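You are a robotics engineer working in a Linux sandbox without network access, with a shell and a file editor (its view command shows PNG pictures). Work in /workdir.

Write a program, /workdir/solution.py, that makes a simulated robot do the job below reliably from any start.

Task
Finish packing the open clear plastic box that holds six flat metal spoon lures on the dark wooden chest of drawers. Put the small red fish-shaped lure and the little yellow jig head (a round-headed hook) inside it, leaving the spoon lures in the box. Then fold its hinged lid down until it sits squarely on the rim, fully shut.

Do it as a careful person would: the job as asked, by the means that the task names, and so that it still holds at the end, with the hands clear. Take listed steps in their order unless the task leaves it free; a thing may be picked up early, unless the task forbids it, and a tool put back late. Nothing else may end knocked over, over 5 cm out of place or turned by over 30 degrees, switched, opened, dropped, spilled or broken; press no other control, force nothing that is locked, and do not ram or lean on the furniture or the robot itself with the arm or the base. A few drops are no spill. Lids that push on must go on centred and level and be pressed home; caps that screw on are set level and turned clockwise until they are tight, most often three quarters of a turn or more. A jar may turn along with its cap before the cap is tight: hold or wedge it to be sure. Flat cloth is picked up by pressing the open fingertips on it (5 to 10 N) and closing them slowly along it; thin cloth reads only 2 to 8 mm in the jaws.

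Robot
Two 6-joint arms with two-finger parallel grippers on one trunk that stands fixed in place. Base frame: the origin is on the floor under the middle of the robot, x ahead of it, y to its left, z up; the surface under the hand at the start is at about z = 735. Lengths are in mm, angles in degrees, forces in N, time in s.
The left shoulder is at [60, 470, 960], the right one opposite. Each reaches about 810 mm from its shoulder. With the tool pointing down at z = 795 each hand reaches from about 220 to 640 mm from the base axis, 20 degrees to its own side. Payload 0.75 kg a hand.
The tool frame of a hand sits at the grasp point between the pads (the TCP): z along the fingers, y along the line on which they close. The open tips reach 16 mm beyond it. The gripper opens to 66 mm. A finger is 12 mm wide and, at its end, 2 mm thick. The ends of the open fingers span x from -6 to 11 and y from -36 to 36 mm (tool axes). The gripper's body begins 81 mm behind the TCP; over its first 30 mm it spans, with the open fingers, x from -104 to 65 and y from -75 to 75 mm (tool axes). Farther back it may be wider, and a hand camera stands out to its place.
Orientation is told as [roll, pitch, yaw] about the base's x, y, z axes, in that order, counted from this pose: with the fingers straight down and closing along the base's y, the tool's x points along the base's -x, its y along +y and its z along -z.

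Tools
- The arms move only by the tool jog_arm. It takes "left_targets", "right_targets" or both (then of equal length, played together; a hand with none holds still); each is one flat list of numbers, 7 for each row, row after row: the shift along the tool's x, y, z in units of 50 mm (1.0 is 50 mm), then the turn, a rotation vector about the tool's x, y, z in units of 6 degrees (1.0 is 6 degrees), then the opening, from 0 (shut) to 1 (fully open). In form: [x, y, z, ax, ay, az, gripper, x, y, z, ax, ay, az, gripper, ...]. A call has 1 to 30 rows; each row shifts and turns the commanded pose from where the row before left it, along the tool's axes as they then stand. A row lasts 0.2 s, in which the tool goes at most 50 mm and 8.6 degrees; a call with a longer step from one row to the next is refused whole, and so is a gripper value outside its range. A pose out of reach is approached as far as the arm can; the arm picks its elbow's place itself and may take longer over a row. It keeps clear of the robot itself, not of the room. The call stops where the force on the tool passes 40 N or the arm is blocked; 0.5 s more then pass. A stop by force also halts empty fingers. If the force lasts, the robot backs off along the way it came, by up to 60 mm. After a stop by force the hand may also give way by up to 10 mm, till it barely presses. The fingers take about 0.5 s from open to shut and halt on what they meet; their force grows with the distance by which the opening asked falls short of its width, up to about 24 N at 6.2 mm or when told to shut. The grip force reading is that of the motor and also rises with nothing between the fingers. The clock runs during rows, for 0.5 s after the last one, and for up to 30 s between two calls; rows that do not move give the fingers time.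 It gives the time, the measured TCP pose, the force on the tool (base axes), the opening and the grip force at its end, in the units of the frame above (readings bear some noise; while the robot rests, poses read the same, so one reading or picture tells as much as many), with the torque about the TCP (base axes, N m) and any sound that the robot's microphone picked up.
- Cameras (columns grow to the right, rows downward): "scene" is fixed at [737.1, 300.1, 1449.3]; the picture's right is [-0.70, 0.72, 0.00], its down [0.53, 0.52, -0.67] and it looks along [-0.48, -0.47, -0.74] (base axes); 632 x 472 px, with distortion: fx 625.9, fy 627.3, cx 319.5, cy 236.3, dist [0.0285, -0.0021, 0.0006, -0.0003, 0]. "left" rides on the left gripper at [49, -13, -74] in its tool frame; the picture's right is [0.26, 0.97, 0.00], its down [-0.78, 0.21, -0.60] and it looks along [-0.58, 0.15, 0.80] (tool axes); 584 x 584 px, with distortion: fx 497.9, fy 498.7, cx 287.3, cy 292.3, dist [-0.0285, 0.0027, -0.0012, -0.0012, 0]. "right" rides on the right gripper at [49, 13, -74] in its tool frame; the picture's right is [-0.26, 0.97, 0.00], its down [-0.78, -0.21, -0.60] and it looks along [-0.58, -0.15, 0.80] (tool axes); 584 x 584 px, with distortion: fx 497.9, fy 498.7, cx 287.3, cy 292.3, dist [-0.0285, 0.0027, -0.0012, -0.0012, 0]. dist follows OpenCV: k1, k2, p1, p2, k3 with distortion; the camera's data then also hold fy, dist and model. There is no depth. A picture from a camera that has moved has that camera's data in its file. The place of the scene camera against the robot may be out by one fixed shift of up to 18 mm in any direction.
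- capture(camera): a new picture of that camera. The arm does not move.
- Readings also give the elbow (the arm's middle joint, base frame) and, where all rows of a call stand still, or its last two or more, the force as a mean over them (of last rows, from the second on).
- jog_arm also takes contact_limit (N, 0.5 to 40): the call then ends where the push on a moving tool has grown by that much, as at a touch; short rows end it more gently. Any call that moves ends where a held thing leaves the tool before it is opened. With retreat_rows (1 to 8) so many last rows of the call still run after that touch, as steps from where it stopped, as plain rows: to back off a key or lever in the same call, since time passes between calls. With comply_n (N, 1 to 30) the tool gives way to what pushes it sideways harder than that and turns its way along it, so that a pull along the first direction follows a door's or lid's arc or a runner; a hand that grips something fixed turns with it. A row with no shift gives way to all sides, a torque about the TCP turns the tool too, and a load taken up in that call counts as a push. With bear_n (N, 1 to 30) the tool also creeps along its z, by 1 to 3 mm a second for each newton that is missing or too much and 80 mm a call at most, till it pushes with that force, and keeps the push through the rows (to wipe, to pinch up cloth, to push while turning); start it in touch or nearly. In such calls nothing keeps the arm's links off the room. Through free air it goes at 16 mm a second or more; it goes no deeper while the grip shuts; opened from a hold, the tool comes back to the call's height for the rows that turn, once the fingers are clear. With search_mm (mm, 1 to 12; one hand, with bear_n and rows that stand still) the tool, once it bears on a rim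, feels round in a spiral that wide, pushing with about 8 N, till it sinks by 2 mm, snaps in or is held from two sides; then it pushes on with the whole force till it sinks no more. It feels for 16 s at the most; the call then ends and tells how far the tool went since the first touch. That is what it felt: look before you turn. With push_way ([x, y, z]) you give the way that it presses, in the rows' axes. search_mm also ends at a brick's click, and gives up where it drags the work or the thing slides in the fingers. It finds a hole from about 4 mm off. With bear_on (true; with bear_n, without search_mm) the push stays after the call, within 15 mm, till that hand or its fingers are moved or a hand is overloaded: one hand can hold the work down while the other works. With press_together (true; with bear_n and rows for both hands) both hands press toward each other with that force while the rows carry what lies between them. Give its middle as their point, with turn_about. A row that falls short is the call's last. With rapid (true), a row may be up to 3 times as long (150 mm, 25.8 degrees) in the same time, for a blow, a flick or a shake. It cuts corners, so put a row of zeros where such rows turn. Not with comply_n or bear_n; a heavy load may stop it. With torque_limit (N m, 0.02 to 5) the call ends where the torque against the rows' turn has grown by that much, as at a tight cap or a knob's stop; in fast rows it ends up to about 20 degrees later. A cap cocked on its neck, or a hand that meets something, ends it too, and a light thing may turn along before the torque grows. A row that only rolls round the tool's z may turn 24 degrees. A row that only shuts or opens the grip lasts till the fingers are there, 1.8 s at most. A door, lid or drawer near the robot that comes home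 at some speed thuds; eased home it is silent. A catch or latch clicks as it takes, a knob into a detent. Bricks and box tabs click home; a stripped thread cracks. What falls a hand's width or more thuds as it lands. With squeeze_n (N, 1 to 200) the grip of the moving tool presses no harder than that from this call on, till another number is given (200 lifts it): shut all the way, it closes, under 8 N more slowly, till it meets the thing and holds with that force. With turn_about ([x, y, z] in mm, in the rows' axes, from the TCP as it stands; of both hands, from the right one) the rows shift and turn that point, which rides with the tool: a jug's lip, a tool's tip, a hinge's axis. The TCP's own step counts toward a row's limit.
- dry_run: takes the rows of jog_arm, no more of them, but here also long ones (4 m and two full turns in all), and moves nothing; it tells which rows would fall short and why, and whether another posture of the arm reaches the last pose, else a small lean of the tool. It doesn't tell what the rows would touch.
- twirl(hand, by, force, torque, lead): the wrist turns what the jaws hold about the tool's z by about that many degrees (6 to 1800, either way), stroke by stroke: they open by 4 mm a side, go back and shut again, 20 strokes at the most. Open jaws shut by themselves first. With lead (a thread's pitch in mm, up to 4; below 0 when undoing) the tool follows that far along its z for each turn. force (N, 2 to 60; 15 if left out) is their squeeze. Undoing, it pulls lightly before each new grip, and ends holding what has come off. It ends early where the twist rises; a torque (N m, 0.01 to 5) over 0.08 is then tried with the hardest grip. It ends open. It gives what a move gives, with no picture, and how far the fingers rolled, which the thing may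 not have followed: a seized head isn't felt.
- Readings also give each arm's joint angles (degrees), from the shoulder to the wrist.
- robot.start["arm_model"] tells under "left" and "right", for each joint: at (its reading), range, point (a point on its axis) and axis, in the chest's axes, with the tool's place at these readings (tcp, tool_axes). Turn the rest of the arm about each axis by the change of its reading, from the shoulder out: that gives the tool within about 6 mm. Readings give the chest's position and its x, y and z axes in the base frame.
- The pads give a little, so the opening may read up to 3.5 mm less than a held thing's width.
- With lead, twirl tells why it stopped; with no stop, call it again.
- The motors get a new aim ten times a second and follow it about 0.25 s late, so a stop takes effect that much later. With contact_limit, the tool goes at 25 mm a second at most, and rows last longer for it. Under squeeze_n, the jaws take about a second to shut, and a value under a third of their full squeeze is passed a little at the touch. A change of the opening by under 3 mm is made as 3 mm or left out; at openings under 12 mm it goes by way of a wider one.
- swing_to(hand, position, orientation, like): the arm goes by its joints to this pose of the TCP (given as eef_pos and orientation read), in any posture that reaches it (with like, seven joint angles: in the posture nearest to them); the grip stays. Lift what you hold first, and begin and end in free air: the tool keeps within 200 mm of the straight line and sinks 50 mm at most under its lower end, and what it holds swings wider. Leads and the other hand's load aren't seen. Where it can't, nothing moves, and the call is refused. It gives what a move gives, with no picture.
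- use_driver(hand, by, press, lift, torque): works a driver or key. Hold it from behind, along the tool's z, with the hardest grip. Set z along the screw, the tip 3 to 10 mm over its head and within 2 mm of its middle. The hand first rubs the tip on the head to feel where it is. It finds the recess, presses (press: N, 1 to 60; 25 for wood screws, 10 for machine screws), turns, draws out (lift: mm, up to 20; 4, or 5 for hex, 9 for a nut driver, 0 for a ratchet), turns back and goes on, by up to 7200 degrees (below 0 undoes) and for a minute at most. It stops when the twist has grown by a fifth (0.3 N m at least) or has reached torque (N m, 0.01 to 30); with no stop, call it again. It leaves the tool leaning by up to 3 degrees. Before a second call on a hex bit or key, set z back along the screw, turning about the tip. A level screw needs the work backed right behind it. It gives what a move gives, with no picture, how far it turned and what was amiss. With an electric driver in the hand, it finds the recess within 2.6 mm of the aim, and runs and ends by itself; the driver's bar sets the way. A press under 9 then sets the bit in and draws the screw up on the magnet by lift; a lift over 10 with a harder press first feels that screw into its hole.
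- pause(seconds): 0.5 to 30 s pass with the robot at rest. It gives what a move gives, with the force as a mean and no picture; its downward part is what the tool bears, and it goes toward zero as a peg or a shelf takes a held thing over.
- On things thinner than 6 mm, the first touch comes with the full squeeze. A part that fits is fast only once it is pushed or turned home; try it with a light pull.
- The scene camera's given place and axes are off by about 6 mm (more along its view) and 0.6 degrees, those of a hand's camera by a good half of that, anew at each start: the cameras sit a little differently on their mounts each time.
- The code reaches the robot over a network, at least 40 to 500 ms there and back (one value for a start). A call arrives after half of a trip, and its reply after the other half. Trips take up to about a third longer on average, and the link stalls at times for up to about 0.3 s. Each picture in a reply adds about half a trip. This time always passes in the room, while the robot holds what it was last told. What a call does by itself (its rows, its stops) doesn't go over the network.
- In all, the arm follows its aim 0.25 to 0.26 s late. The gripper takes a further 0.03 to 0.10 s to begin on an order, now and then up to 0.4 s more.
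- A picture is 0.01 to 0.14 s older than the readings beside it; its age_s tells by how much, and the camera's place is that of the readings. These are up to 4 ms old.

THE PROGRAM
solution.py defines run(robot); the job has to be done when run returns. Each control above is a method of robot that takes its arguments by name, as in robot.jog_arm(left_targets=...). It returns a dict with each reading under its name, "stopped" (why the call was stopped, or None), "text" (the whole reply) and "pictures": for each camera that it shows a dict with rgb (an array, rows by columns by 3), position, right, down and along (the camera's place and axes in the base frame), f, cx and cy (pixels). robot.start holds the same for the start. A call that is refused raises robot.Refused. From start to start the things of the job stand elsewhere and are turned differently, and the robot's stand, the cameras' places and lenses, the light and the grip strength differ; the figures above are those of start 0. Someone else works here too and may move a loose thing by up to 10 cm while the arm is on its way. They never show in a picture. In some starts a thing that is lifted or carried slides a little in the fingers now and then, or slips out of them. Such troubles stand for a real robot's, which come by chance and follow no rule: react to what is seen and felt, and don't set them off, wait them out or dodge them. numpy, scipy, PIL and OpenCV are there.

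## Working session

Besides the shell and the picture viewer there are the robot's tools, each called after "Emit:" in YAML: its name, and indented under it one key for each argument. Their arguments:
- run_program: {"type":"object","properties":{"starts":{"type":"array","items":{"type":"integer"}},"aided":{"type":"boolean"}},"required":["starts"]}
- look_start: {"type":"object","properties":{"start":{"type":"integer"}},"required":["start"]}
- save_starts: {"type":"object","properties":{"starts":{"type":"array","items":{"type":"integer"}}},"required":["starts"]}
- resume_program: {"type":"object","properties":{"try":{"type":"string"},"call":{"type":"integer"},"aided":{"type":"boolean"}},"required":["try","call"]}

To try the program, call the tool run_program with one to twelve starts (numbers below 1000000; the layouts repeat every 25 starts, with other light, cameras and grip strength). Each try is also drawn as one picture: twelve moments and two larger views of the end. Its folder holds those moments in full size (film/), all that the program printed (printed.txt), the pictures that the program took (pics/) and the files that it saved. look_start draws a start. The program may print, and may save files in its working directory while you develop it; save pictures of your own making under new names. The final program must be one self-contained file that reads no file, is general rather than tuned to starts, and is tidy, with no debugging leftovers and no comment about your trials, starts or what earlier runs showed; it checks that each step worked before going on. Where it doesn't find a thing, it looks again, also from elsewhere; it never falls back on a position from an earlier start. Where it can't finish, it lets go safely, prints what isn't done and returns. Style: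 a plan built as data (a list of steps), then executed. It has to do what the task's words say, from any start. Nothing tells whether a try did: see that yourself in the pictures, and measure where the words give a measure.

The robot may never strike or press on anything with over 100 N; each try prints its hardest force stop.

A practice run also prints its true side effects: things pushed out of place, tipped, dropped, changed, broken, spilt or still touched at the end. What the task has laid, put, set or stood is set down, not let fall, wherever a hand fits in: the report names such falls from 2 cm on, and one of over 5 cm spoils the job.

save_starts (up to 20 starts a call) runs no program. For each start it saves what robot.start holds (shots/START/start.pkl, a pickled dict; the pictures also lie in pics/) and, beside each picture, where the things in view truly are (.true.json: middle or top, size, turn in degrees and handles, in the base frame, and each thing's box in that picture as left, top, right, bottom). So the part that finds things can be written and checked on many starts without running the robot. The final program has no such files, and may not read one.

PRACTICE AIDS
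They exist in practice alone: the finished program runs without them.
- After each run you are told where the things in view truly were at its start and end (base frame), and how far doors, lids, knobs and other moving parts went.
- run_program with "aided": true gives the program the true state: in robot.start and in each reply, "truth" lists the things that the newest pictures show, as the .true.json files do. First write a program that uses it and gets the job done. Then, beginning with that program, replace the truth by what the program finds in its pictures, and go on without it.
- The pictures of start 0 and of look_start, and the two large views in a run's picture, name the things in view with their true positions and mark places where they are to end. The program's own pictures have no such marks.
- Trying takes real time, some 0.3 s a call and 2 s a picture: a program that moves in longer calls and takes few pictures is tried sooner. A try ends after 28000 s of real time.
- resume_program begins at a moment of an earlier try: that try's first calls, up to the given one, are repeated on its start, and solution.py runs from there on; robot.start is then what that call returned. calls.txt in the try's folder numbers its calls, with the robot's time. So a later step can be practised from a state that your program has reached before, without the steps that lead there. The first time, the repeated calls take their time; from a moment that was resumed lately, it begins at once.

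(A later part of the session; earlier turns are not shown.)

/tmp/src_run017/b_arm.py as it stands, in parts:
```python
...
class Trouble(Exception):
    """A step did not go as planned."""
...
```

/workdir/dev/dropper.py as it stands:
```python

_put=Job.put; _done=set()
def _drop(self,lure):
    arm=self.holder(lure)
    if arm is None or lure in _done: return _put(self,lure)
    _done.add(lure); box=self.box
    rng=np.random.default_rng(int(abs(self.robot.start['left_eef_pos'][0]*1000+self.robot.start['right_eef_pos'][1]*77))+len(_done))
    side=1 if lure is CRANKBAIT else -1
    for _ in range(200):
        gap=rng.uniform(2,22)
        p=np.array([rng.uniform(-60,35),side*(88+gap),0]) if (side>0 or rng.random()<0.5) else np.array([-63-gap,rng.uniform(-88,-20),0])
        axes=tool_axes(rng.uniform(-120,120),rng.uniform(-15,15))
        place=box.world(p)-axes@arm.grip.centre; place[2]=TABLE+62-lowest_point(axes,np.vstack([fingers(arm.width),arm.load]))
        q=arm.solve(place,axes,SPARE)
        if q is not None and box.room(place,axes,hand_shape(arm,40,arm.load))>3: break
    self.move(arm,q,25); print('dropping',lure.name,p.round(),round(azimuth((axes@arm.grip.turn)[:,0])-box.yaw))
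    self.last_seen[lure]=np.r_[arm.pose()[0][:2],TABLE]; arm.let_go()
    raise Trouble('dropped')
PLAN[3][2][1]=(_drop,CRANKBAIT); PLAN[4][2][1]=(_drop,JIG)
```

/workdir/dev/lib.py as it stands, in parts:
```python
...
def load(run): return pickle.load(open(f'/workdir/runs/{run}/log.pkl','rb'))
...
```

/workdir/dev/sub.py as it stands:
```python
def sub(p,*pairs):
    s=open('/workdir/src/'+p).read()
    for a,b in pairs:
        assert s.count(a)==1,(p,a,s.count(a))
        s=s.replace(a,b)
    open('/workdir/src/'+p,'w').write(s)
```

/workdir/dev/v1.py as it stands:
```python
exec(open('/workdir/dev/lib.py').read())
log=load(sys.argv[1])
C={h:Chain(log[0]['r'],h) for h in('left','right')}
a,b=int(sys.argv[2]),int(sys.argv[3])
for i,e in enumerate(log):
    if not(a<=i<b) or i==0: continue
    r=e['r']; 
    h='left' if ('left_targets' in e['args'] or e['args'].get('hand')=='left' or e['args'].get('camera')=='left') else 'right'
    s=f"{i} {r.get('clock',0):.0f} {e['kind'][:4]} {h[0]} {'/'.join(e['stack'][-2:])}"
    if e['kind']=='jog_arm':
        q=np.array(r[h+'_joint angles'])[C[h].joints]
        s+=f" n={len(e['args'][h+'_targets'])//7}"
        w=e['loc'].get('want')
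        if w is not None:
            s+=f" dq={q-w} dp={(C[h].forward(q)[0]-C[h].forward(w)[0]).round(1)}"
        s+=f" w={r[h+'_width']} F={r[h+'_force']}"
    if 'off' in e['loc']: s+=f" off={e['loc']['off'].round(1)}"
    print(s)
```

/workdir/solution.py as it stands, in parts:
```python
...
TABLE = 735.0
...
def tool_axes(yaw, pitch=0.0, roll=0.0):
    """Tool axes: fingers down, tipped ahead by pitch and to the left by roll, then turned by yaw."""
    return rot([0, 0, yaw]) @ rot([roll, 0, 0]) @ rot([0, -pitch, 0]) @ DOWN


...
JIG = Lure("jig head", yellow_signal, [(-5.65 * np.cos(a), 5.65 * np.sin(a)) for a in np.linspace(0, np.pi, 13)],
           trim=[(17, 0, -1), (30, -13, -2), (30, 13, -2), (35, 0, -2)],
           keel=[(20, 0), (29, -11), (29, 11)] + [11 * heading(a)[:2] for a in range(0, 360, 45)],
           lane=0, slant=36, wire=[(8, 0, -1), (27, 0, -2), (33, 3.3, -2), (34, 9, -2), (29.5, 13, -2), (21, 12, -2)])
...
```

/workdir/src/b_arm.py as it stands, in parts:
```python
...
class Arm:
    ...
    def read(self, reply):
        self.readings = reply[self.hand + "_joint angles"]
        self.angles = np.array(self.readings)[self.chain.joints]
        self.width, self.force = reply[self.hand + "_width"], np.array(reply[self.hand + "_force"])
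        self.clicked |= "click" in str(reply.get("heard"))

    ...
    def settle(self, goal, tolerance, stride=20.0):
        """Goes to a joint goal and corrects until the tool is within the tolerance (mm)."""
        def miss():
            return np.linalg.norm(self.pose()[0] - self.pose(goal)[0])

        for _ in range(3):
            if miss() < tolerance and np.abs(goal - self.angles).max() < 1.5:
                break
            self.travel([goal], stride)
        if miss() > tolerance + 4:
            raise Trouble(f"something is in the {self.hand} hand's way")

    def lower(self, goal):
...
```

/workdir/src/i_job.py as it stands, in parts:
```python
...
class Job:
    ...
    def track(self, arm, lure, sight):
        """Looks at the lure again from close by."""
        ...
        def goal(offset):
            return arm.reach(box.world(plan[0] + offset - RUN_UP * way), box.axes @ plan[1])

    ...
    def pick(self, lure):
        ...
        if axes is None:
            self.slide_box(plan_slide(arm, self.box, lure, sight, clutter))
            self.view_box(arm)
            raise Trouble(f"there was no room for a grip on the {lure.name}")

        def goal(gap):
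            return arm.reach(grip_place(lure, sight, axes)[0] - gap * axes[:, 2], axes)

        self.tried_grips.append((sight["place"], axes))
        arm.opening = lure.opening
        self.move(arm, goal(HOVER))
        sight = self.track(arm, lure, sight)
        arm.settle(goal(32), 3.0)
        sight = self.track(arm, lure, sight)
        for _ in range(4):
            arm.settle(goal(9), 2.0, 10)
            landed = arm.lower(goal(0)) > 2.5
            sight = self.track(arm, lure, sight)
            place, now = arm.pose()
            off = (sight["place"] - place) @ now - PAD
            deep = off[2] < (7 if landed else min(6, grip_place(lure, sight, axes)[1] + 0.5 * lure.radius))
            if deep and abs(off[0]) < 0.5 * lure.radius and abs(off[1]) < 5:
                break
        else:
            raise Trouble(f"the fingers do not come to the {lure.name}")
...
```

View /workdir/view/a.jpg

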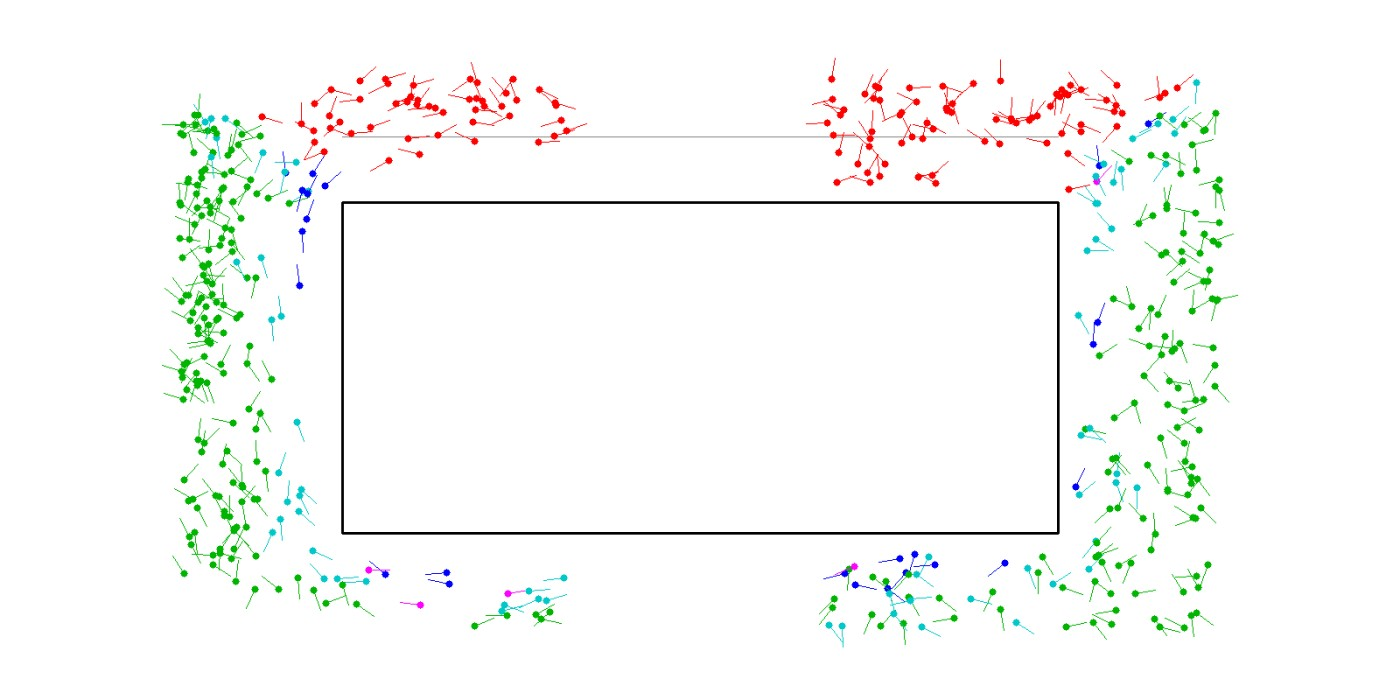

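```bash
cd /workdir; python dev/v1.py 018_start216 35 46 | cut -c1-150; python dev/v1.py 018_start202 37 49 | cut -c1-150;  python dev/v1.py 018_start202 78 88 | cut -c1-150; python - <<'E'
exec(open('/workdir/dev/lib.py').read())
for run,a,b in(('018_start216',35,44),('018_start202',38,46)):
    log=load(run)
    for i in range(a,b):
        e=log[i]
        if e['kind']=='jog_arm':
            A=e['arms']['left']; print(i,'want',e['loc'].get('want'),'cmd-want',A['cmd']-e['loc']['want'] if 'want' in e['loc'] else None,'ways',e['loc'].get('ways'))
E
```

```text
35 60 jog_ l put/move n=27 dq=[ 0.02 -0.52  1.78 -0.2  -0.79  0.06] dp=[-1.6  3.2 -4.3] w=16.5 F=[-18.2, 24.0, 0.9]
36 0 capt l put/confirm_box
37 62 jog_ l put n=2 dq=[-0.1  -0.44  1.23  0.18 -0.44 -0.53] dp=[-1.   2.4 -2. ] w=16.5 F=[-15.8, 19.7, 2.3]
38 63 jog_ l put n=2 dq=[ 0.    0.36 -0.07  0.08  0.06 -0.13] dp=[-0.7  0.5 -3.5] w=16.5 F=[-18.7, 24.0, 0.9]
39 64 jog_ l put n=2 dq=[ 0.    0.36 -2.   -0.1   0.9   0.37] dp=[ 2.7 -3.3  7.1] w=16.5 F=[0.0, -1.3, -4.2]
40 66 jog_ l put n=8 dq=[ 0.    0.15  0.97 -0.05 -0.84  0.05] dp=[-1.   2.  -6.7] w=16.5 F=[-0.6, 0.4, 4.6]
41 67 jog_ l put n=2 dq=[-0.1   0.15 -2.33  0.2   1.26 -0.1 ] dp=[ 3.7 -4.6 11.1] w=16.5 F=[-4.0, 4.4, -5.3]
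42 69 jog_ l put n=5 dq=[-0.02 -0.05 -0.13 -0.05  0.16  0.  ] dp=[0.4 0.1 1.1] w=16.5 F=[22.1, -28.0, -7.5]
43 71 jog_ l put n=5 dq=[ 0.1   0.03  0.24 -0.12  0.41  0.1 ] dp=[-2.3  1.7 -2. ] w=16.5 F=[-7.1, 10.8, 6.9]
44 72 jog_ l put n=4 w=25.5 F=[-4.1, 5.6, 5.1]
45 75 jog_ l put/withdraw n=8 dq=[ 0.    0.16 -0.43  0.07 -0.04 -0.24] dp=[ 0.7 -1.3  0.9] w=25.5 F=[22.5, -28.3, -4.4]
37 74 jog_ l put/move n=30 dq=[  -5.23  -20.91   40.39   -1.26   -9.45 -124.58] dp=[-42.  130.3 -13. ] w=16.5 F=[14.3, -14.2, -5.3]
38 80 jog_ l put/move n=24 dq=[-0.13 -1.11  2.69 -0.26 -1.45 -0.28] dp=[-0.5  5.1 -3.3] w=16.2 F=[-20.2, 21.2, 1.8]
39 0 capt l put/confirm_box
40 82 jog_ l put n=2 dq=[-0.13 -0.39  1.29  0.1  -0.32 -0.26] dp=[-1.3  3.4 -3.3] w=16.2 F=[-19.1, 20.1, 2.5]
41 83 jog_ l put n=2 dq=[-0.03 -0.19  1.19  0.   -0.32 -0.26] dp=[-2.   2.9 -5. ] w=16.2 F=[-15.7, 17.8, 2.5]
42 84 jog_ l put n=2 dq=[ 0.    0.01  1.09 -0.1  -0.32 -0.16] dp=[-2.1  3.  -6.8] w=16.2 F=[-16.4, 19.1, 2.0]
43 86 jog_ l put n=7 dq=[ 0.    1.19 -1.38 -0.53  0.52  0.47] dp=[ 1.2  0.1 -6.1] w=16.2 F=[-13.6, 15.3, 3.9]
44 87 jog_ l put n=2 dq=[ 0.    0.89 -0.78  0.17  0.02  0.07] dp=[ 0.2 -0.8 -5.2] w=16.2 F=[20.4, -22.1, -8.3]
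45 88 jog_ l put n=2 dq=[ 0.    0.19  0.12 -0.13 -0.4   0.  ] dp=[ 0.5  0.4 -2.7] w=16.2 F=[23.9, -23.1, -8.2]
46 90 jog_ l put n=6 dq=[ 0.    0.2  -0.65 -0.4  -0.25  0.35] dp=[ 3.  -1.4  1.7] w=16.2 F=[-14.5, 15.8, 8.1]
47 93 jog_ l put n=4 w=25.2 F=[8.3, -8.1, -1.2]
48 95 jog_ l put/withdraw n=8 dq=[ 0.1  -0.35 -0.44 -0.18  1.12  0.36] dp=[-1.8 -0.2  5.3] w=25.2 F=[17.6, -18.0, -6.7]
78 177 jog_ r fold_lid n=30 dq=[-3.24 -1.3  -7.19 -0.04  8.21 -3.47] dp=[ 28.1 -15.7  48. ] w=0.0 F=[22.8, 17.8, -1.2]
79 180 jog_ r fold_lid n=13 dq=[ 0.06 -0.7   0.51 -0.14 -0.79 -0.17] dp=[1.1 1.2 4. ] w=0.0 F=[4.0, 3.2, 5.3]
80 0 capt r fold_lid
81 182 jog_ r press_lid n=4 dq=[ 0.05  0.    0.28 -0.2  -0.3  -0.08] dp=[-0.3 -0.5 -1.4] w=0.0 F=[4.5, 5.2, 4.9]
82 184 jog_ r press_lid n=2 dq=[ 0.    0.1   0.48  0.2  -0.4   0.  ] dp=[-1.5 -0.6 -3.2] w=0.0 F=[3.0, 3.7, 3.1]
83 185 jog_ r press_lid n=2 dq=[0.   0.24 0.58 0.2  0.4  0.  ] dp=[-4.2 -3.2 -5. ] w=0.0 F=[-0.4, -1.0, -8.2]
84 187 jog_ r press_lid n=5 dq=[ 0.   -0.19 -0.2   0.11  0.19  0.  ] dp=[0.5 0.9 2.7] w=0.0 F=[-15.1, -14.8, 4.8]
85 188 jog_ r press_lid n=2 w=0.0 F=[-15.4, -14.5, 6.1]
86 189 jog_ r press_lid n=2 w=0.0 F=[-12.2, -12.8, 6.7]
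87 191 jog_ r press_lid n=7 dq=[ 0.   -0.19  1.22  0.   -0.52  0.  ] dp=[-2.9 -2.9 -4.4] w=0.0 F=[-1.3, -1.8, -9.3]
35 want [ 53.28  59.02  39.32   8.8   70.89 151.64] cmd-want [-0.22 -0.14 -0.45 -0.05 -0.03  0.12] ways [-1.  1. -1. -1.  1.  1.]
37 want [ 53.3   60.34  38.27   8.82  70.64 151.53] cmd-want [-0.24  0.12 -1.34  0.29  0.37 -0.36] ways [ 0.  1. -1.  1.  1. -1.]
38 want [ 53.2   60.34  38.27   8.82  70.64 151.53] cmd-want [-0.14  0.34 -1.7   0.05  0.59  0.09] ways [ 0.  1. -1. -1.  1.  1.]
39 want [ 53.2   60.34  38.2    8.9   70.7  151.53] cmd-want [-0.14 -2.78 -1.63 -0.03  0.53  0.16] ways [ 0. -1.  0.  0.  0.  1.]
40 want [ 53.2   63.85  40.03   9.15  65.44 150.65] cmd-want [-0.14  0.16 -0.05  0.2  -0.07 -0.1 ] ways [ 0.  1.  1.  1. -1. -1.]
41 want [ 53.2   63.85  40.03   9.1   65.44 150.7 ] cmd-want [-0.14 -2.96 -1.66  0.26  0.56 -0.15] ways [ 0. -1. -1.  0.  1.  0.]
42 want [ 53.22  63.85  40.03   9.15  65.44 150.6 ] cmd-want [ 0.1  -3.04 -0.53  0.01  0.34 -0.05] ways [ 1. -1.  1. -1. -1.  0.]
43 want [ 53.2   64.67  40.06   9.22  64.59 150.5 ] cmd-want [ 0.13  0.08 -0.47  0.23  0.26 -0.12] ways [ 0.  1.  1.  1. -1. -1.]
38 want [ 46.73  58.01  43.71  20.56  56.45 139.08] cmd-want [-0.05 -0.27 -0.63 -0.24 -0.01  0.19] ways [ 1.  1. -1. -1.  1.  1.]
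40 want [ 46.73  58.59  44.11  20.8   55.52 138.66] cmd-want [ 0.01  0.29 -1.7   0.07  0.72 -0.06] ways [ 1.  1. -1.  1.  1. -1.]
41 want [ 46.73  58.59  44.11  20.8   55.52 138.66] cmd-want [ 0.07  0.48 -1.7  -0.11  0.88  0.33] ways [ 1.  1. -1. -1.  1.  1.]
42 want [ 46.7   58.59  44.11  20.8   55.52 138.66] cmd-want [ 0.1   0.58 -1.7  -0.11  1.04  0.46] ways [ 0.  1. -1.  0.  1.  1.]
43 want [ 46.7   62.61  44.98  22.13  50.98 136.43] cmd-want [ 0.1   0.58 -1.7   0.02 -0.22  0.07] ways [ 0.  1. -1.  1. -1. -1.]
44 want [ 46.7   62.61  44.98  22.13  50.98 136.43] cmd-want [ 0.1  -2.58 -0.04  0.28 -0.49 -0.16] ways [ 0. -1.  1.  1. -1. -1.]
45 want [ 46.7   62.61  44.98  22.13  51.   136.5 ] cmd-want [ 0.1  -3.03  0.35 -0.11 -0.51 -0.24] ways [ 0. -1.  1. -1.  0.  0.]
```

```bash
cd /workdir; python - <<'E'
exec(open('dev/sub.py').read())
sub('b_arm.py',
('''        """Goes to a joint goal and corrects until the tool is within the tolerance (mm)."""
''','''        """Goes to a joint goal and corrects until the tool is within the tolerance; gives the miss that is left."""
'''),
('''        if miss() > tolerance + 4:
            raise Trouble(f"something is in the {self.hand} hand's way")
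''','''        return miss()
'''))
sub('i_job.py',
('''        arm.settle(goal(32), 3.0)
        sight = self.track(arm, lure, sight)
        for _ in range(4):
            arm.settle(goal(9), 2.0, 10)
''','''        approach(32, 3.0, 20)
        sight = self.track(arm, lure, sight)
        for _ in range(4):
            approach(9, 2.0, 10)
'''),
('''        self.tried_grips.append(''','''        def approach(gap, tolerance, stride):
            if arm.settle(goal(gap), tolerance, stride) > tolerance + 4:
                raise Trouble(f"the way down to the {lure.name} is blocked")

        self.tried_grips.append('''))
# harness: now drop the jig at varied places and the red lure only well inside the table, from lower down
s=open('dev/dropper.py').read()
s=s.replace("gap=rng.uniform(2,22)","gap=rng.uniform(2,22) if lure is JIG else rng.uniform(12,22)").replace("rng.uniform(-60,35)","rng.uniform(-60 if lure is JIG else -5,40)")
s=s.replace("axes=tool_axes(rng.uniform(-120,120),rng.uniform(-15,15))","axes=tool_axes(rng.uniform(-120,120) if lure is JIG else rng.choice([10,190])+rng.uniform(-12,12),rng.uniform(-15,15))")
s=s.replace("place[2]=TABLE+62","place[2]=TABLE+(62 if lure is JIG else rng.uniform(40,62))")
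open('dev/dropper.py','w').write(s)
E
./build.sh; cat dev/dropper.py >> solution.py; sed -n '/def pick/,/def put/p' src/i_job.py
```

```text
1478 solution.py
    def pick(self, lure):
        """Takes the lure up, watching it all the way down; nothing is done if it is held or packed already."""
        if self.holder(lure):
            return
        arm, view, sight = self.search(lure)
        if self.box.holds(sight["place"]):
            return
        self.laid.discard(lure)
        clutter = find_clutter(view, sight["place"])
        failed = [axes for place, axes in self.tried_grips if np.linalg.norm(place - sight["place"]) < 15]
        axes = plan_grip(arm, self.box, lure, sight, clutter, failed)
        if axes is None:
            self.slide_box(plan_slide(arm, self.box, lure, sight, clutter))
            self.view_box(arm)
            raise Trouble(f"there was no room for a grip on the {lure.name}")

        def goal(gap):
            return arm.reach(grip_place(lure, sight, axes)[0] - gap * axes[:, 2], axes)

        def approach(gap, tolerance, stride):
            if arm.settle(goal(gap), tolerance, stride) > tolerance + 4:
                raise Trouble(f"the way down to the {lure.name} is blocked")

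        self.tried_grips.append((sight["place"], axes))
        arm.opening = lure.opening
        self.move(arm, goal(HOVER))
        sight = self.track(arm, lure, sight)
        approach(32, 3.0, 20)
        sight = self.track(arm, lure, sight)
        for _ in range(4):
            approach(9, 2.0, 10)
            landed = arm.lower(goal(0)) > 2.5
            sight = self.track(arm, lure, sight)
            place, now = arm.pose()
            off = (sight["place"] - place) @ now - PAD
            deep = off[2] < (7 if landed else min(6, grip_place(lure, sight, axes)[1] + 0.5 * lure.radius))
            if deep and abs(off[0]) < 0.5 * lure.radius and abs(off[1]) < 5:
                break
        else:
            raise Trouble(f"the fingers do not come to the {lure.name}")
        droop = np.clip(sight["place"][2] - TABLE - lure.radius, -6, 12)
        arm.grip = Grip(lure, (PAD + off) * [1, 0, 1], now.T @ rot([0, 0, sight["yaw"]]), arm.angles, droop)
        arm.set_jaws(0.0)
        if self.holder(lure):
            self.lifted.add(lure)
            arm.travel([goal(25)], 8, learn=False)
            self.withdraw(arm)
        if not self.holder(lure):
            raise Trouble(f"the {lure.name} is not in the jaws")

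    def put(self, lure):
```

Emit:
run_program:
  starts: [0,3,9,16,21]
  aided: true

```text
start 0: the program ran to its end; ended at 278 s after 144 calls; force stops 1, the hardest at 40 N; side effects: rig cabinet item tipped; picture: runs/022_start0/film.png
truly, at the start (base frame, mm): red crankbait middle [444.0, 38.0, 744.0], turned -15.0 degrees; clear lure box top [485.0, -90.0, 738.0], turned -80.0 degrees; yellow jig head middle [414.0, -236.0, 744.0], turned -132.0 degrees; clear lure box lid middle [561.0, -77.0, 853.0], turned to 100.0 degrees (shut 0.0, open 110.0); line counter middle [480.0, -270.0, 754.0], turned 20.0 degrees; gold spoon lure middle [458.0, -136.0, 741.0], turned -80.0 degrees; silver spoon lure middle [443.0, -57.0, 741.0], turned -79.0 degrees; clear lure box middle [485.0, -90.0, 760.0], turned -80.0 degrees; gold spoon lure middle [492.0, -129.0, 741.0], turned -77.0 degrees; fishing magazine middle [470.0, -305.0, 737.0], turned -3.0 degrees; silver spoon lure middle [478.0, -50.0, 741.0], turned -81.0 degrees; gold spoon lure middle [526.0, -123.0, 741.0], turned -81.0 degrees; silver spoon lure middle [513.0, -44.0, 741.0], turned -83.0 degrees; lip balm middle [523.0, -344.0, 747.0], turned -114.0 degrees; split shot tin lid middle [610.0, 65.0, 761.0], turned 0.0 degrees; split shot tin middle [610.0, 65.0, 750.0], turned 0.0 degrees
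truly, at the end (base frame, mm): red crankbait middle [501.0, -50.0, 746.0], turned -72.0 degrees; clear lure box top [483.0, -76.0, 738.0], turned -81.0 degrees; clear lure box lid middle [482.0, -76.0, 787.0], turned to -0.0 degrees (shut 0.0, open 110.0); line counter middle [483.0, -271.0, 754.0], turned 19.0 degrees; fishing magazine middle [472.0, -306.0, 737.0], turned -4.0 degrees; yellow cap middle [451.0, -512.0, 774.0], turned -62.0 degrees; lip balm middle [525.0, -346.0, 747.0], turned -115.0 degrees; gold spoon lure middle [455.0, -121.0, 741.0], turned -81.0 degrees; gold spoon lure middle [489.0, -115.0, 741.0], turned -78.0 degrees; clear lure box middle [483.0, -76.0, 760.0], turned -81.0 degrees; gold spoon lure middle [524.0, -110.0, 741.0], turned -83.0 degrees; silver spoon lure middle [443.0, -42.0, 741.0], turned -80.0 degrees
truly, parts that move: clear lure box lid turns from 0 (shut) to 110 (open) degrees: 100 at the start, -0 to 100 on the way, -0 at the end; camping lantern power button slides from 0 (shut) to 3 (open) mm: -0 at the start, -0 to -0 on the way, -0 at the end; top chest drawer slides from 0 (shut) to 285 (open) mm: 0 at the start, 0 to 0 on the way, 0 at the end; black spinning reel crank turns from 0 (shut) to 360 (open) degrees: 0.5 at the start, 0.5 to 0.5 on the way, 0.5 at the end
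dropping red lure [  0. 106.   0.] -11
Trying to put the red lure into the box: dropped.
Trying to put the red lure into the box: the left arm stopped: stopped in row 3 (left hand): the force on the tool passed its limit at 40 N (the readings are from after the stop); the commanded pose is now the measured one.
dropping jig head [   8. -107.    0.] 142
Trying to put the jig head into the box: dropped.
Trying to put the jig head into the box: there was no room for a grip on the jig head.
Done: both lures are in the box and its lid is shut.

start 3: the program ran to its end; ended at 297 s after 138 calls; force stops 0; side effects: none; picture: runs/022_start3/film.png
truly, at the start (base frame, mm): red crankbait middle [404.0, 53.0, 744.0], turned 5.0 degrees; clear lure box top [385.0, -90.0, 738.0], turned -80.0 degrees; yellow jig head middle [313.0, -278.0, 744.0], turned -123.0 degrees; clear lure box lid middle [461.0, -77.0, 853.0], turned to 100.0 degrees (shut 0.0, open 110.0); silver spoon lure middle [343.0, -57.0, 741.0], turned -79.0 degrees; silver spoon lure middle [378.0, -50.0, 741.0], turned -81.0 degrees; clear lure box middle [385.0, -90.0, 760.0], turned -80.0 degrees; silver spoon lure middle [413.0, -44.0, 741.0], turned -83.0 degrees; split shot tin lid middle [510.0, 65.0, 761.0], turned 0.0 degrees; gold spoon lure middle [358.0, -136.0, 741.0], turned -80.0 degrees; split shot tin middle [510.0, 65.0, 750.0], turned 0.0 degrees; gold spoon lure middle [392.0, -129.0, 741.0], turned -77.0 degrees; camping lantern power button middle [561.0, 23.0, 791.0], slid to -0.0 (shut 0.0, open 3.0); gold spoon lure middle [426.0, -123.0, 741.0], turned -81.0 degrees; camping lantern middle [600.0, 45.0, 836.0], turned -60.0 degrees; line counter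 middle [380.0, -270.0, 754.0], turned 20.0 degrees
truly, at the end (base frame, mm): red crankbait middle [363.0, -76.0, 745.0], turned -79.0 degrees; clear lure box top [387.0, -104.0, 738.0], turned -79.0 degrees; clear lure box lid middle [385.0, -104.0, 787.0], turned to -0.0 degrees (shut 0.0, open 110.0); line counter middle [382.0, -279.0, 754.0], turned 21.0 degrees; fishing magazine middle [373.0, -314.0, 737.0], turned -2.0 degrees; lip balm middle [427.0, -352.0, 747.0], turned -114.0 degrees; yellow cap middle [351.0, -513.0, 774.0], turned -62.0 degrees; gold spoon lure middle [361.0, -150.0, 741.0], turned -78.0 degrees; gold spoon lure middle [395.0, -143.0, 741.0], turned -75.0 degrees; clear lure box middle [387.0, -104.0, 760.0], turned -79.0 degrees; gold spoon lure middle [429.0, -136.0, 741.0], turned -80.0 degrees; red owl figurine middle [600.0, -350.0, 782.0], turned -55.0 degrees; silver spoon lure middle [344.0, -72.0, 741.0], turned -77.0 degrees; knots book middle [593.0, -480.0, 797.0], turned 84.0 degrees; silver spoon lure middle [378.0, -63.0, 741.0], turned -80.0 degrees; pond life book middle [589.0, -480.0, 776.0], turned 88.0 degrees
truly, parts that move: clear lure box lid turns from 0 (shut) to 110 (open) degrees: 100 at the start, -0 to 100.1 on the way, -0 at the end; camping lantern power button slides from 0 (shut) to 3 (open) mm: -0 at the start, -0 to -0 on the way, -0 at the end; black spinning reel crank turns from 0 (shut) to 360 (open) degrees: 0.5 at the start, 0.5 to 0.5 on the way, 0.5 at the end; top chest drawer slides from 0 (shut) to 285 (open) mm: 0 at the start, 0 to 0 on the way, 0 at the end
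Trying to put the red lure into the box: the red lure is out of sight.
dropping red lure [ 28. 103.   0.] -188
Trying to put the red lure into the box: dropped.
Trying to put the red lure into the box: there was no room for a grip on the red lure.
Trying to put the red lure into the box: there was no room for a grip on the red lure.
dropping jig head [  -9. -103.    0.] -72
Trying to put the jig head into the box: dropped.
Done: both lures are in the box and its lid is shut.

start 9: the program ran to its end; ended at 421 s after 216 calls; force stops 0; side effects: none; picture: runs/022_start9/film.png
truly, at the start (base frame, mm): red crankbait middle [412.0, 66.0, 744.0], turned 166.0 degrees; clear lure box top [435.0, -90.0, 738.0], turned -80.0 degrees; yellow jig head middle [386.0, -234.0, 744.0], turned 0.0 degrees; clear lure box lid middle [511.0, -77.0, 853.0], turned to 100.0 degrees (shut 0.0, open 110.0); silver spoon lure middle [393.0, -57.0, 741.0], turned -79.0 degrees; silver spoon lure middle [428.0, -50.0, 741.0], turned -81.0 degrees; line counter middle [430.0, -270.0, 754.0], turned 20.0 degrees; silver spoon lure middle [463.0, -44.0, 741.0], turned -83.0 degrees; clear lure box middle [435.0, -90.0, 760.0], turned -80.0 degrees; split shot tin lid middle [560.0, 65.0, 761.0], turned 0.0 degrees; gold spoon lure middle [408.0, -136.0, 741.0], turned -80.0 degrees; fishing magazine middle [420.0, -305.0, 737.0], turned -3.0 degrees; gold spoon lure middle [442.0, -129.0, 741.0], turned -77.0 degrees; split shot tin middle [560.0, 65.0, 750.0], turned 0.0 degrees; camping lantern power button middle [611.0, 23.0, 791.0], slid to -0.0 (shut 0.0, open 3.0); lip balm middle [473.0, -344.0, 747.0], turned -114.0 degrees
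truly, at the end (base frame, mm): red crankbait middle [422.0, -59.0, 747.0], turned -80.0 degrees; clear lure box top [445.0, -88.0, 738.0], turned -81.0 degrees; clear lure box lid middle [443.0, -88.0, 787.0], turned to -0.0 degrees (shut 0.0, open 110.0); yellow cap middle [401.0, -512.0, 774.0], turned -62.0 degrees; line counter middle [445.0, -270.0, 754.0], turned 13.0 degrees; fishing magazine middle [431.0, -304.0, 737.0], turned -10.0 degrees; lip balm middle [479.0, -349.0, 747.0], turned -121.0 degrees; gold spoon lure middle [417.0, -134.0, 741.0], turned -80.0 degrees; gold spoon lure middle [451.0, -128.0, 741.0], turned -78.0 degrees; clear lure box middle [445.0, -88.0, 760.0], turned -81.0 degrees; gold spoon lure middle [485.0, -122.0, 741.0], turned -82.0 degrees; silver spoon lure middle [402.0, -56.0, 741.0], turned -79.0 degrees; red owl figurine middle [650.0, -350.0, 782.0], turned -55.0 degrees; knots book middle [643.0, -480.0, 797.0], turned 84.0 degrees; pond life book middle [639.0, -480.0, 776.0], turned 88.0 degrees; silver spoon lure middle [437.0, -49.0, 741.0], turned -82.0 degrees
truly, parts that move: clear lure box lid turns from 0 (shut) to 110 (open) degrees: 100 at the start, -0 to 100.3 on the way, -0 at the end; camping lantern power button slides from 0 (shut) to 3 (open) mm: -0 at the start, -0 to -0 on the way, -0 at the end; top chest drawer slides from 0 (shut) to 285 (open) mm: 0 at the start, 0 to 0 on the way, 0 at the end; black spinning reel crank turns from 0 (shut) to 360 (open) degrees: 0.5 at the start, 0.5 to 0.5 on the way, 0.5 at the end
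dropping red lure [ 14. 107.   0.] -3
Trying to put the red lure into the box: dropped.
Trying to put the red lure into the box: there was no room for a grip on the red lure.
dropping jig head [-75. -73.   0.] 88
Trying to put the jig head into the box: dropped.
Trying to put the jig head into the box: the fingers do not come to the jig head.
Trying to put the jig head into the box: the fingers do not come to the jig head.
Trying to put the jig head into the box: the fingers do not come to the jig head.
Trying to put the jig head into the box: the fingers do not come to the jig head.
Done: both lures are in the box and its lid is shut.

start 16: the program ran to its end; ended at 282 s after 145 calls; force stops 0; side effects: none; picture: runs/022_start16/film.png
truly, at the start (base frame, mm): red crankbait middle [386.0, 112.0, 744.0], turned 15.0 degrees; clear lure box top [435.0, -90.0, 738.0], turned -80.0 degrees; yellow jig head middle [369.0, -284.0, 744.0], turned -112.0 degrees; clear lure box lid middle [511.0, -77.0, 853.0], turned to 100.0 degrees (shut 0.0, open 110.0); line counter middle [430.0, -270.0, 754.0], turned 20.0 degrees; silver spoon lure middle [393.0, -57.0, 741.0], turned -79.0 degrees; gold spoon lure middle [408.0, -136.0, 741.0], turned -80.0 degrees; silver spoon lure middle [428.0, -50.0, 741.0], turned -81.0 degrees; gold spoon lure middle [442.0, -129.0, 741.0], turned -77.0 degrees; fishing magazine middle [420.0, -305.0, 737.0], turned -3.0 degrees; clear lure box middle [435.0, -90.0, 760.0], turned -80.0 degrees; silver spoon lure middle [463.0, -44.0, 741.0], turned -83.0 degrees; split shot tin lid middle [560.0, 65.0, 761.0], turned 0.0 degrees; gold spoon lure middle [476.0, -123.0, 741.0], turned -81.0 degrees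; lip balm middle [473.0, -344.0, 747.0], turned -114.0 degrees; split shot tin middle [560.0, 65.0, 750.0], turned 0.0 degrees
truly, at the end (base frame, mm): red crankbait middle [406.0, -42.0, 745.0], turned -74.0 degrees; clear lure box top [432.0, -69.0, 738.0], turned -79.0 degrees; clear lure box lid middle [430.0, -69.0, 787.0], turned to -0.0 degrees (shut 0.0, open 110.0); line counter middle [429.0, -269.0, 754.0], turned 20.0 degrees; fishing magazine middle [419.0, -304.0, 737.0], turned -3.0 degrees; yellow cap middle [401.0, -512.0, 774.0], turned -62.0 degrees; lip balm middle [473.0, -343.0, 747.0], turned -115.0 degrees; gold spoon lure middle [406.0, -115.0, 741.0], turned -79.0 degrees; clear lure box middle [432.0, -69.0, 760.0], turned -79.0 degrees; red owl figurine middle [650.0, -350.0, 782.0], turned -55.0 degrees; knots book middle [643.0, -480.0, 797.0], turned 84.0 degrees; silver spoon lure middle [387.0, -37.0, 741.0], turned -78.0 degrees; pond life book middle [639.0, -480.0, 776.0], turned 88.0 degrees; silver spoon lure middle [424.0, -29.0, 741.0], turned -80.0 degrees; wild game book middle [635.0, -480.0, 749.0], turned 92.0 degrees
truly, parts that move: clear lure box lid turns from 0 (shut) to 110 (open) degrees: 100 at the start, -0 to 100.1 on the way, -0 at the end; camping lantern power button slides from 0 (shut) to 3 (open) mm: -0 at the start, -0 to -0 on the way, -0 at the end; top chest drawer slides from 0 (shut) to 285 (open) mm: 0 at the start, 0 to 0 on the way, 0 at the end; black spinning reel crank turns from 0 (shut) to 360 (open) degrees: 0.5 at the start, 0.5 to 0.5 on the way, 0.5 at the end
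Trying to put the red lure into the box: the red lure is out of sight.
dropping red lure [ -3. 102.   0.] -164
Trying to put the red lure into the box: dropped.
dropping jig head [-65. -73.   0.] -93
Trying to put the jig head into the box: dropped.
Trying to put the jig head into the box: there was no room for a grip on the jig head.
Done: both lures are in the box and its lid is shut.

start 21: the program ran to its end; ended at 279 s after 120 calls; force stops 0; side effects: none; picture: runs/022_start21/film.png
truly, at the start (base frame, mm): red crankbait middle [467.0, 49.0, 744.0], turned 106.0 degrees; clear lure box top [435.0, -140.0, 738.0], turned -80.0 degrees; yellow jig head middle [353.0, -345.0, 744.0], turned 81.0 degrees; clear lure box lid middle [511.0, -127.0, 853.0], turned to 100.0 degrees (shut 0.0, open 110.0); silver spoon lure middle [393.0, -107.0, 741.0], turned -79.0 degrees; silver spoon lure middle [428.0, -100.0, 741.0], turned -81.0 degrees; clear lure box middle [435.0, -140.0, 760.0], turned -80.0 degrees; silver spoon lure middle [463.0, -94.0, 741.0], turned -83.0 degrees; gold spoon lure middle [408.0, -186.0, 741.0], turned -80.0 degrees; gold spoon lure middle [442.0, -179.0, 741.0], turned -77.0 degrees; split shot tin lid middle [560.0, 15.0, 761.0], turned 0.0 degrees; gold spoon lure middle [476.0, -173.0, 741.0], turned -81.0 degrees; split shot tin middle [560.0, 15.0, 750.0], turned 0.0 degrees; camping lantern power button middle [611.0, -27.0, 791.0], slid to -0.0 (shut 0.0, open 3.0); line counter middle [430.0, -320.0, 754.0], turned 20.0 degrees; camping lantern middle [650.0, -5.0, 836.0], turned -60.0 degrees
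truly, at the end (base frame, mm): red crankbait middle [412.0, -76.0, 749.0], turned 100.0 degrees; clear lure box top [432.0, -117.0, 738.0], turned -81.0 degrees; clear lure box lid middle [430.0, -117.0, 787.0], turned to -0.0 degrees (shut 0.0, open 110.0); line counter middle [434.0, -320.0, 754.0], turned 20.0 degrees; fishing magazine middle [425.0, -355.0, 737.0], turned -3.0 degrees; lip balm middle [477.0, -395.0, 747.0], turned -115.0 degrees; yellow cap middle [401.0, -562.0, 774.0], turned -62.0 degrees; gold spoon lure middle [405.0, -162.0, 741.0], turned -80.0 degrees; gold spoon lure middle [438.0, -157.0, 741.0], turned -78.0 degrees; clear lure box middle [432.0, -117.0, 760.0], turned -81.0 degrees; gold spoon lure middle [473.0, -151.0, 741.0], turned -82.0 degrees; silver spoon lure middle [391.0, -84.0, 741.0], turned -80.0 degrees; silver spoon lure middle [428.0, -79.0, 741.0], turned -81.0 degrees; silver spoon lure middle [466.0, -69.0, 741.0], turned -83.0 degrees; red owl figurine middle [650.0, -400.0, 782.0], turned -55.0 degrees
truly, parts that move: clear lure box lid turns from 0 (shut) to 110 (open) degrees: 100 at the start, -0 to 100.1 on the way, -0 at the end; camping lantern power button slides from 0 (shut) to 3 (open) mm: -0 at the start, -0 to -0 on the way, -0 at the end; top chest drawer slides from 0 (shut) to 285 (open) mm: 0 at the start, 0 to 0 on the way, 0 at the end; black spinning reel crank turns from 0 (shut) to 360 (open) degrees: 0.5 at the start, 0.5 to 0.5 on the way, 0.5 at the end
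Trying to put the red lure into the box: the left hand cannot reach where it has to go.
dropping jig head [-74. -84.   0.] -100
Trying to put the jig head into the box: dropped.
Trying to put the jig head into the box: there was no room for a grip on the jig head.
Done: both lures are in the box and its lid is shut.
```

```bash
cd /workdir; python dev/ev.py 022 | cut -c1-330; python - <<'E'
exec(open('/workdir/dev/lib.py').read())
log=load('022_start0'); print([i for i,e in enumerate(log) if e['r'].get('stopped')])
log=load('022_start9'); print([(i,e['loc']['off'].round(1).tolist()) for i,e in enumerate(log) if e['kind']=='capture' and 'off' in e['loc'] and i>90])
E
python dev/v1.py 022_start0 52 66 | cut -c1-160
```

```text
022_start0 | r [22 23 11] y-81 t117 | y [-15  -3   6] y-2 t165 F12 lid [0.2] STOP@47; box@104:pick[-2. 14.]
022_start3 | r [-18  32  10] y-90 t144 | y [42 -4  8] y-42 t2 F14 lid [1.] box@51:pick[ 1. -7.]; box@60:pick[ 1. -6.]
022_start9 | r [-18  32  12] y-89 t0 | y [19 19  9] y95 t21 F14 lid [1.2] box@44:pick[  3. -14.]; box@88:pick[1. 4.]; box@128:pick[1. 2.]; box@170:pick[1. 2.]
022_start16 | r [-20  31  10] y-85 t144 | y [36  9  8] y2 t2 F14 lid [0.5] box@104:pick[-4. 20.]
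022_start21 | r [-13  44  14] y91 t31 | y [36 23 10] y-30 t19 F14 lid [1.6] box@75:pick[-3. 22.]
[47]
[(108, [-0.6, -1.6, 10.6]), (111, [3.1, -1.8, 8.6]), (113, [1.1, 0.6, 10.2]), (127, [-0.7, -0.4, 9.7]), (129, [-0.3, -0.2, 10.3]), (133, [2.3, 1.0, 9.3]), (149, [0.7, -2.3, 10.0]), (152, [3.9, -2.1, 8.8]), (155, [3.3, -2.9, 8.7]), (171, [1.6, -2.1, 9.6]), (175, [2.8, 0.6, 9.6]), (178, [3.7, 1.0, 9.1])]
52 101 jog_ l pick/move n=30 dq=[  0.61   0.27  -3.1   -0.37   4.93 -20.4 ] dp=[-3.7 -3.3 10.6] w=34.9 F=[17.7, -18.3, -3.8]
53 103 jog_ l pick/move n=7 dq=[ 0.11 -0.23  0.   -0.47 -0.27  0.2 ] dp=[ 1.2 -1.   2.6] w=34.9 F=[12.4, -13.1, -5.4]
54 0 capt l pick/track
55 105 jog_ l pick n=5 dq=[ 0.07  0.39  0.48  0.   -0.27 -0.05] dp=[-2.7  1.8 -6.3] w=34.9 F=[-13.9, 15.0, 4.7]
56 106 jog_ l pick n=2 dq=[ 0.    0.39 -0.42  0.    0.53  0.  ] dp=[-0.4  0.4 -2.1] w=34.9 F=[-2.9, 4.8, -8.2]
57 0 capt l pick/track
58 108 jog_ l pick n=5 dq=[ 0.    0.05  0.67  0.   -0.33  0.  ] dp=[-2.1  2.2 -3.9] w=34.9 F=[-13.0, 14.9, 5.5]
59 110 jog_ l pick n=2 dq=[ 0.    0.2   0.17  0.   -0.33  0.  ] dp=[-0.4  0.4 -2.7] w=34.9 F=[-15.2, 16.1, 4.5]
60 111 jog_ l pick n=2 dq=[ 0.   -0.15 -0.13  0.    0.07  0.  ] dp=[ 0.7 -0.8  2.2] w=34.9 F=[-3.4, 3.4, -9.7]
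61 112 jog_ l pick n=5 dq=[ 0.   -0.83  0.62  0.    0.   -0.1 ] dp=[-0.5  0.5  5.1] w=35.1 F=[-19.1, 20.8, 12.6]
62 0 capt l pick/track
63 114 jog_ l pick n=4 w=18.8 F=[-13.8, 13.7, 9.4] off=[-0.5 -0.8  4. ]
64 116 jog_ l pick n=6 dq=[ 0.04 -0.15  0.37  0.1  -0.52 -0.1 ] dp=[-0.4 -0.5 -0.1] w=18.8 F=[15.4, -16.3, -8.0] off=[-0.5 -0.8  4. ]
65 118 jog_ l pick/withdraw n=6 dq=[ 0.   -0.15  0.09 -0.1  -0.14  0.  ] dp=[ 0.4 -0.   1.2] w=18.8 F=[-1.8, 1.7, -8.7] off=[-0.5 -0.8  4. ]
```

```bash
cd /workdir; ls; ls src dev; cat build.sh; wc -l src/*.py; ls runs 2>/dev/null | tail
```

```text
build.sh
dev
pics
runs
shots
solution.py
src
start0
view
dev:
a1.py
col.py
crop.py
dropper.py
ev.py
fing.py
fits.pkl
fits.py
fp.py
jigs.pkl
jigs.py
kin.py
lib.py
lurefits.pkl
mkjig.py
mont.py
moves.py
near.py
nearplot.py
p1.py
p2.sh
push.py
resume.py
settles.py
shift.py
shots.py
spoons.py
spy.py
sub.py
t1.py
t2.py
t3.py
t4.py
t5.py
tab.py
u1.py
u2.py
u3.py
u4.py
u5.py
u6.py
v1.py
v2.py
v3.py
z.py

src:
a_base.py
b_arm.py
c_view.py
d_hand.py
e_box.py
f_lure.py
g_room.py
h_plan.py
i_job.py
x1.py
x2.py
x3.py
x4.py
#!/bin/sh
cd /workdir; cat src/[a-w]_*.py > solution.py
[ "$1" = final ] || cat dev/spy.py >> solution.py
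python -c "import ast;ast.parse(open('solution.py').read())"; wc -l solution.py
   57 src/a_base.py
  199 src/b_arm.py
  129 src/c_view.py
   69 src/d_hand.py
  138 src/e_box.py
  122 src/f_lure.py
   94 src/g_room.py
  212 src/h_plan.py
  433 src/i_job.py
   64 src/x1.py
   66 src/x2.py
   72 src/x3.py
   77 src/x4.py
 1732 total
021_start1
021_start14
021_start19
021_start22
021_start5
022_start0
022_start16
022_start21
022_start3
022_start9
```

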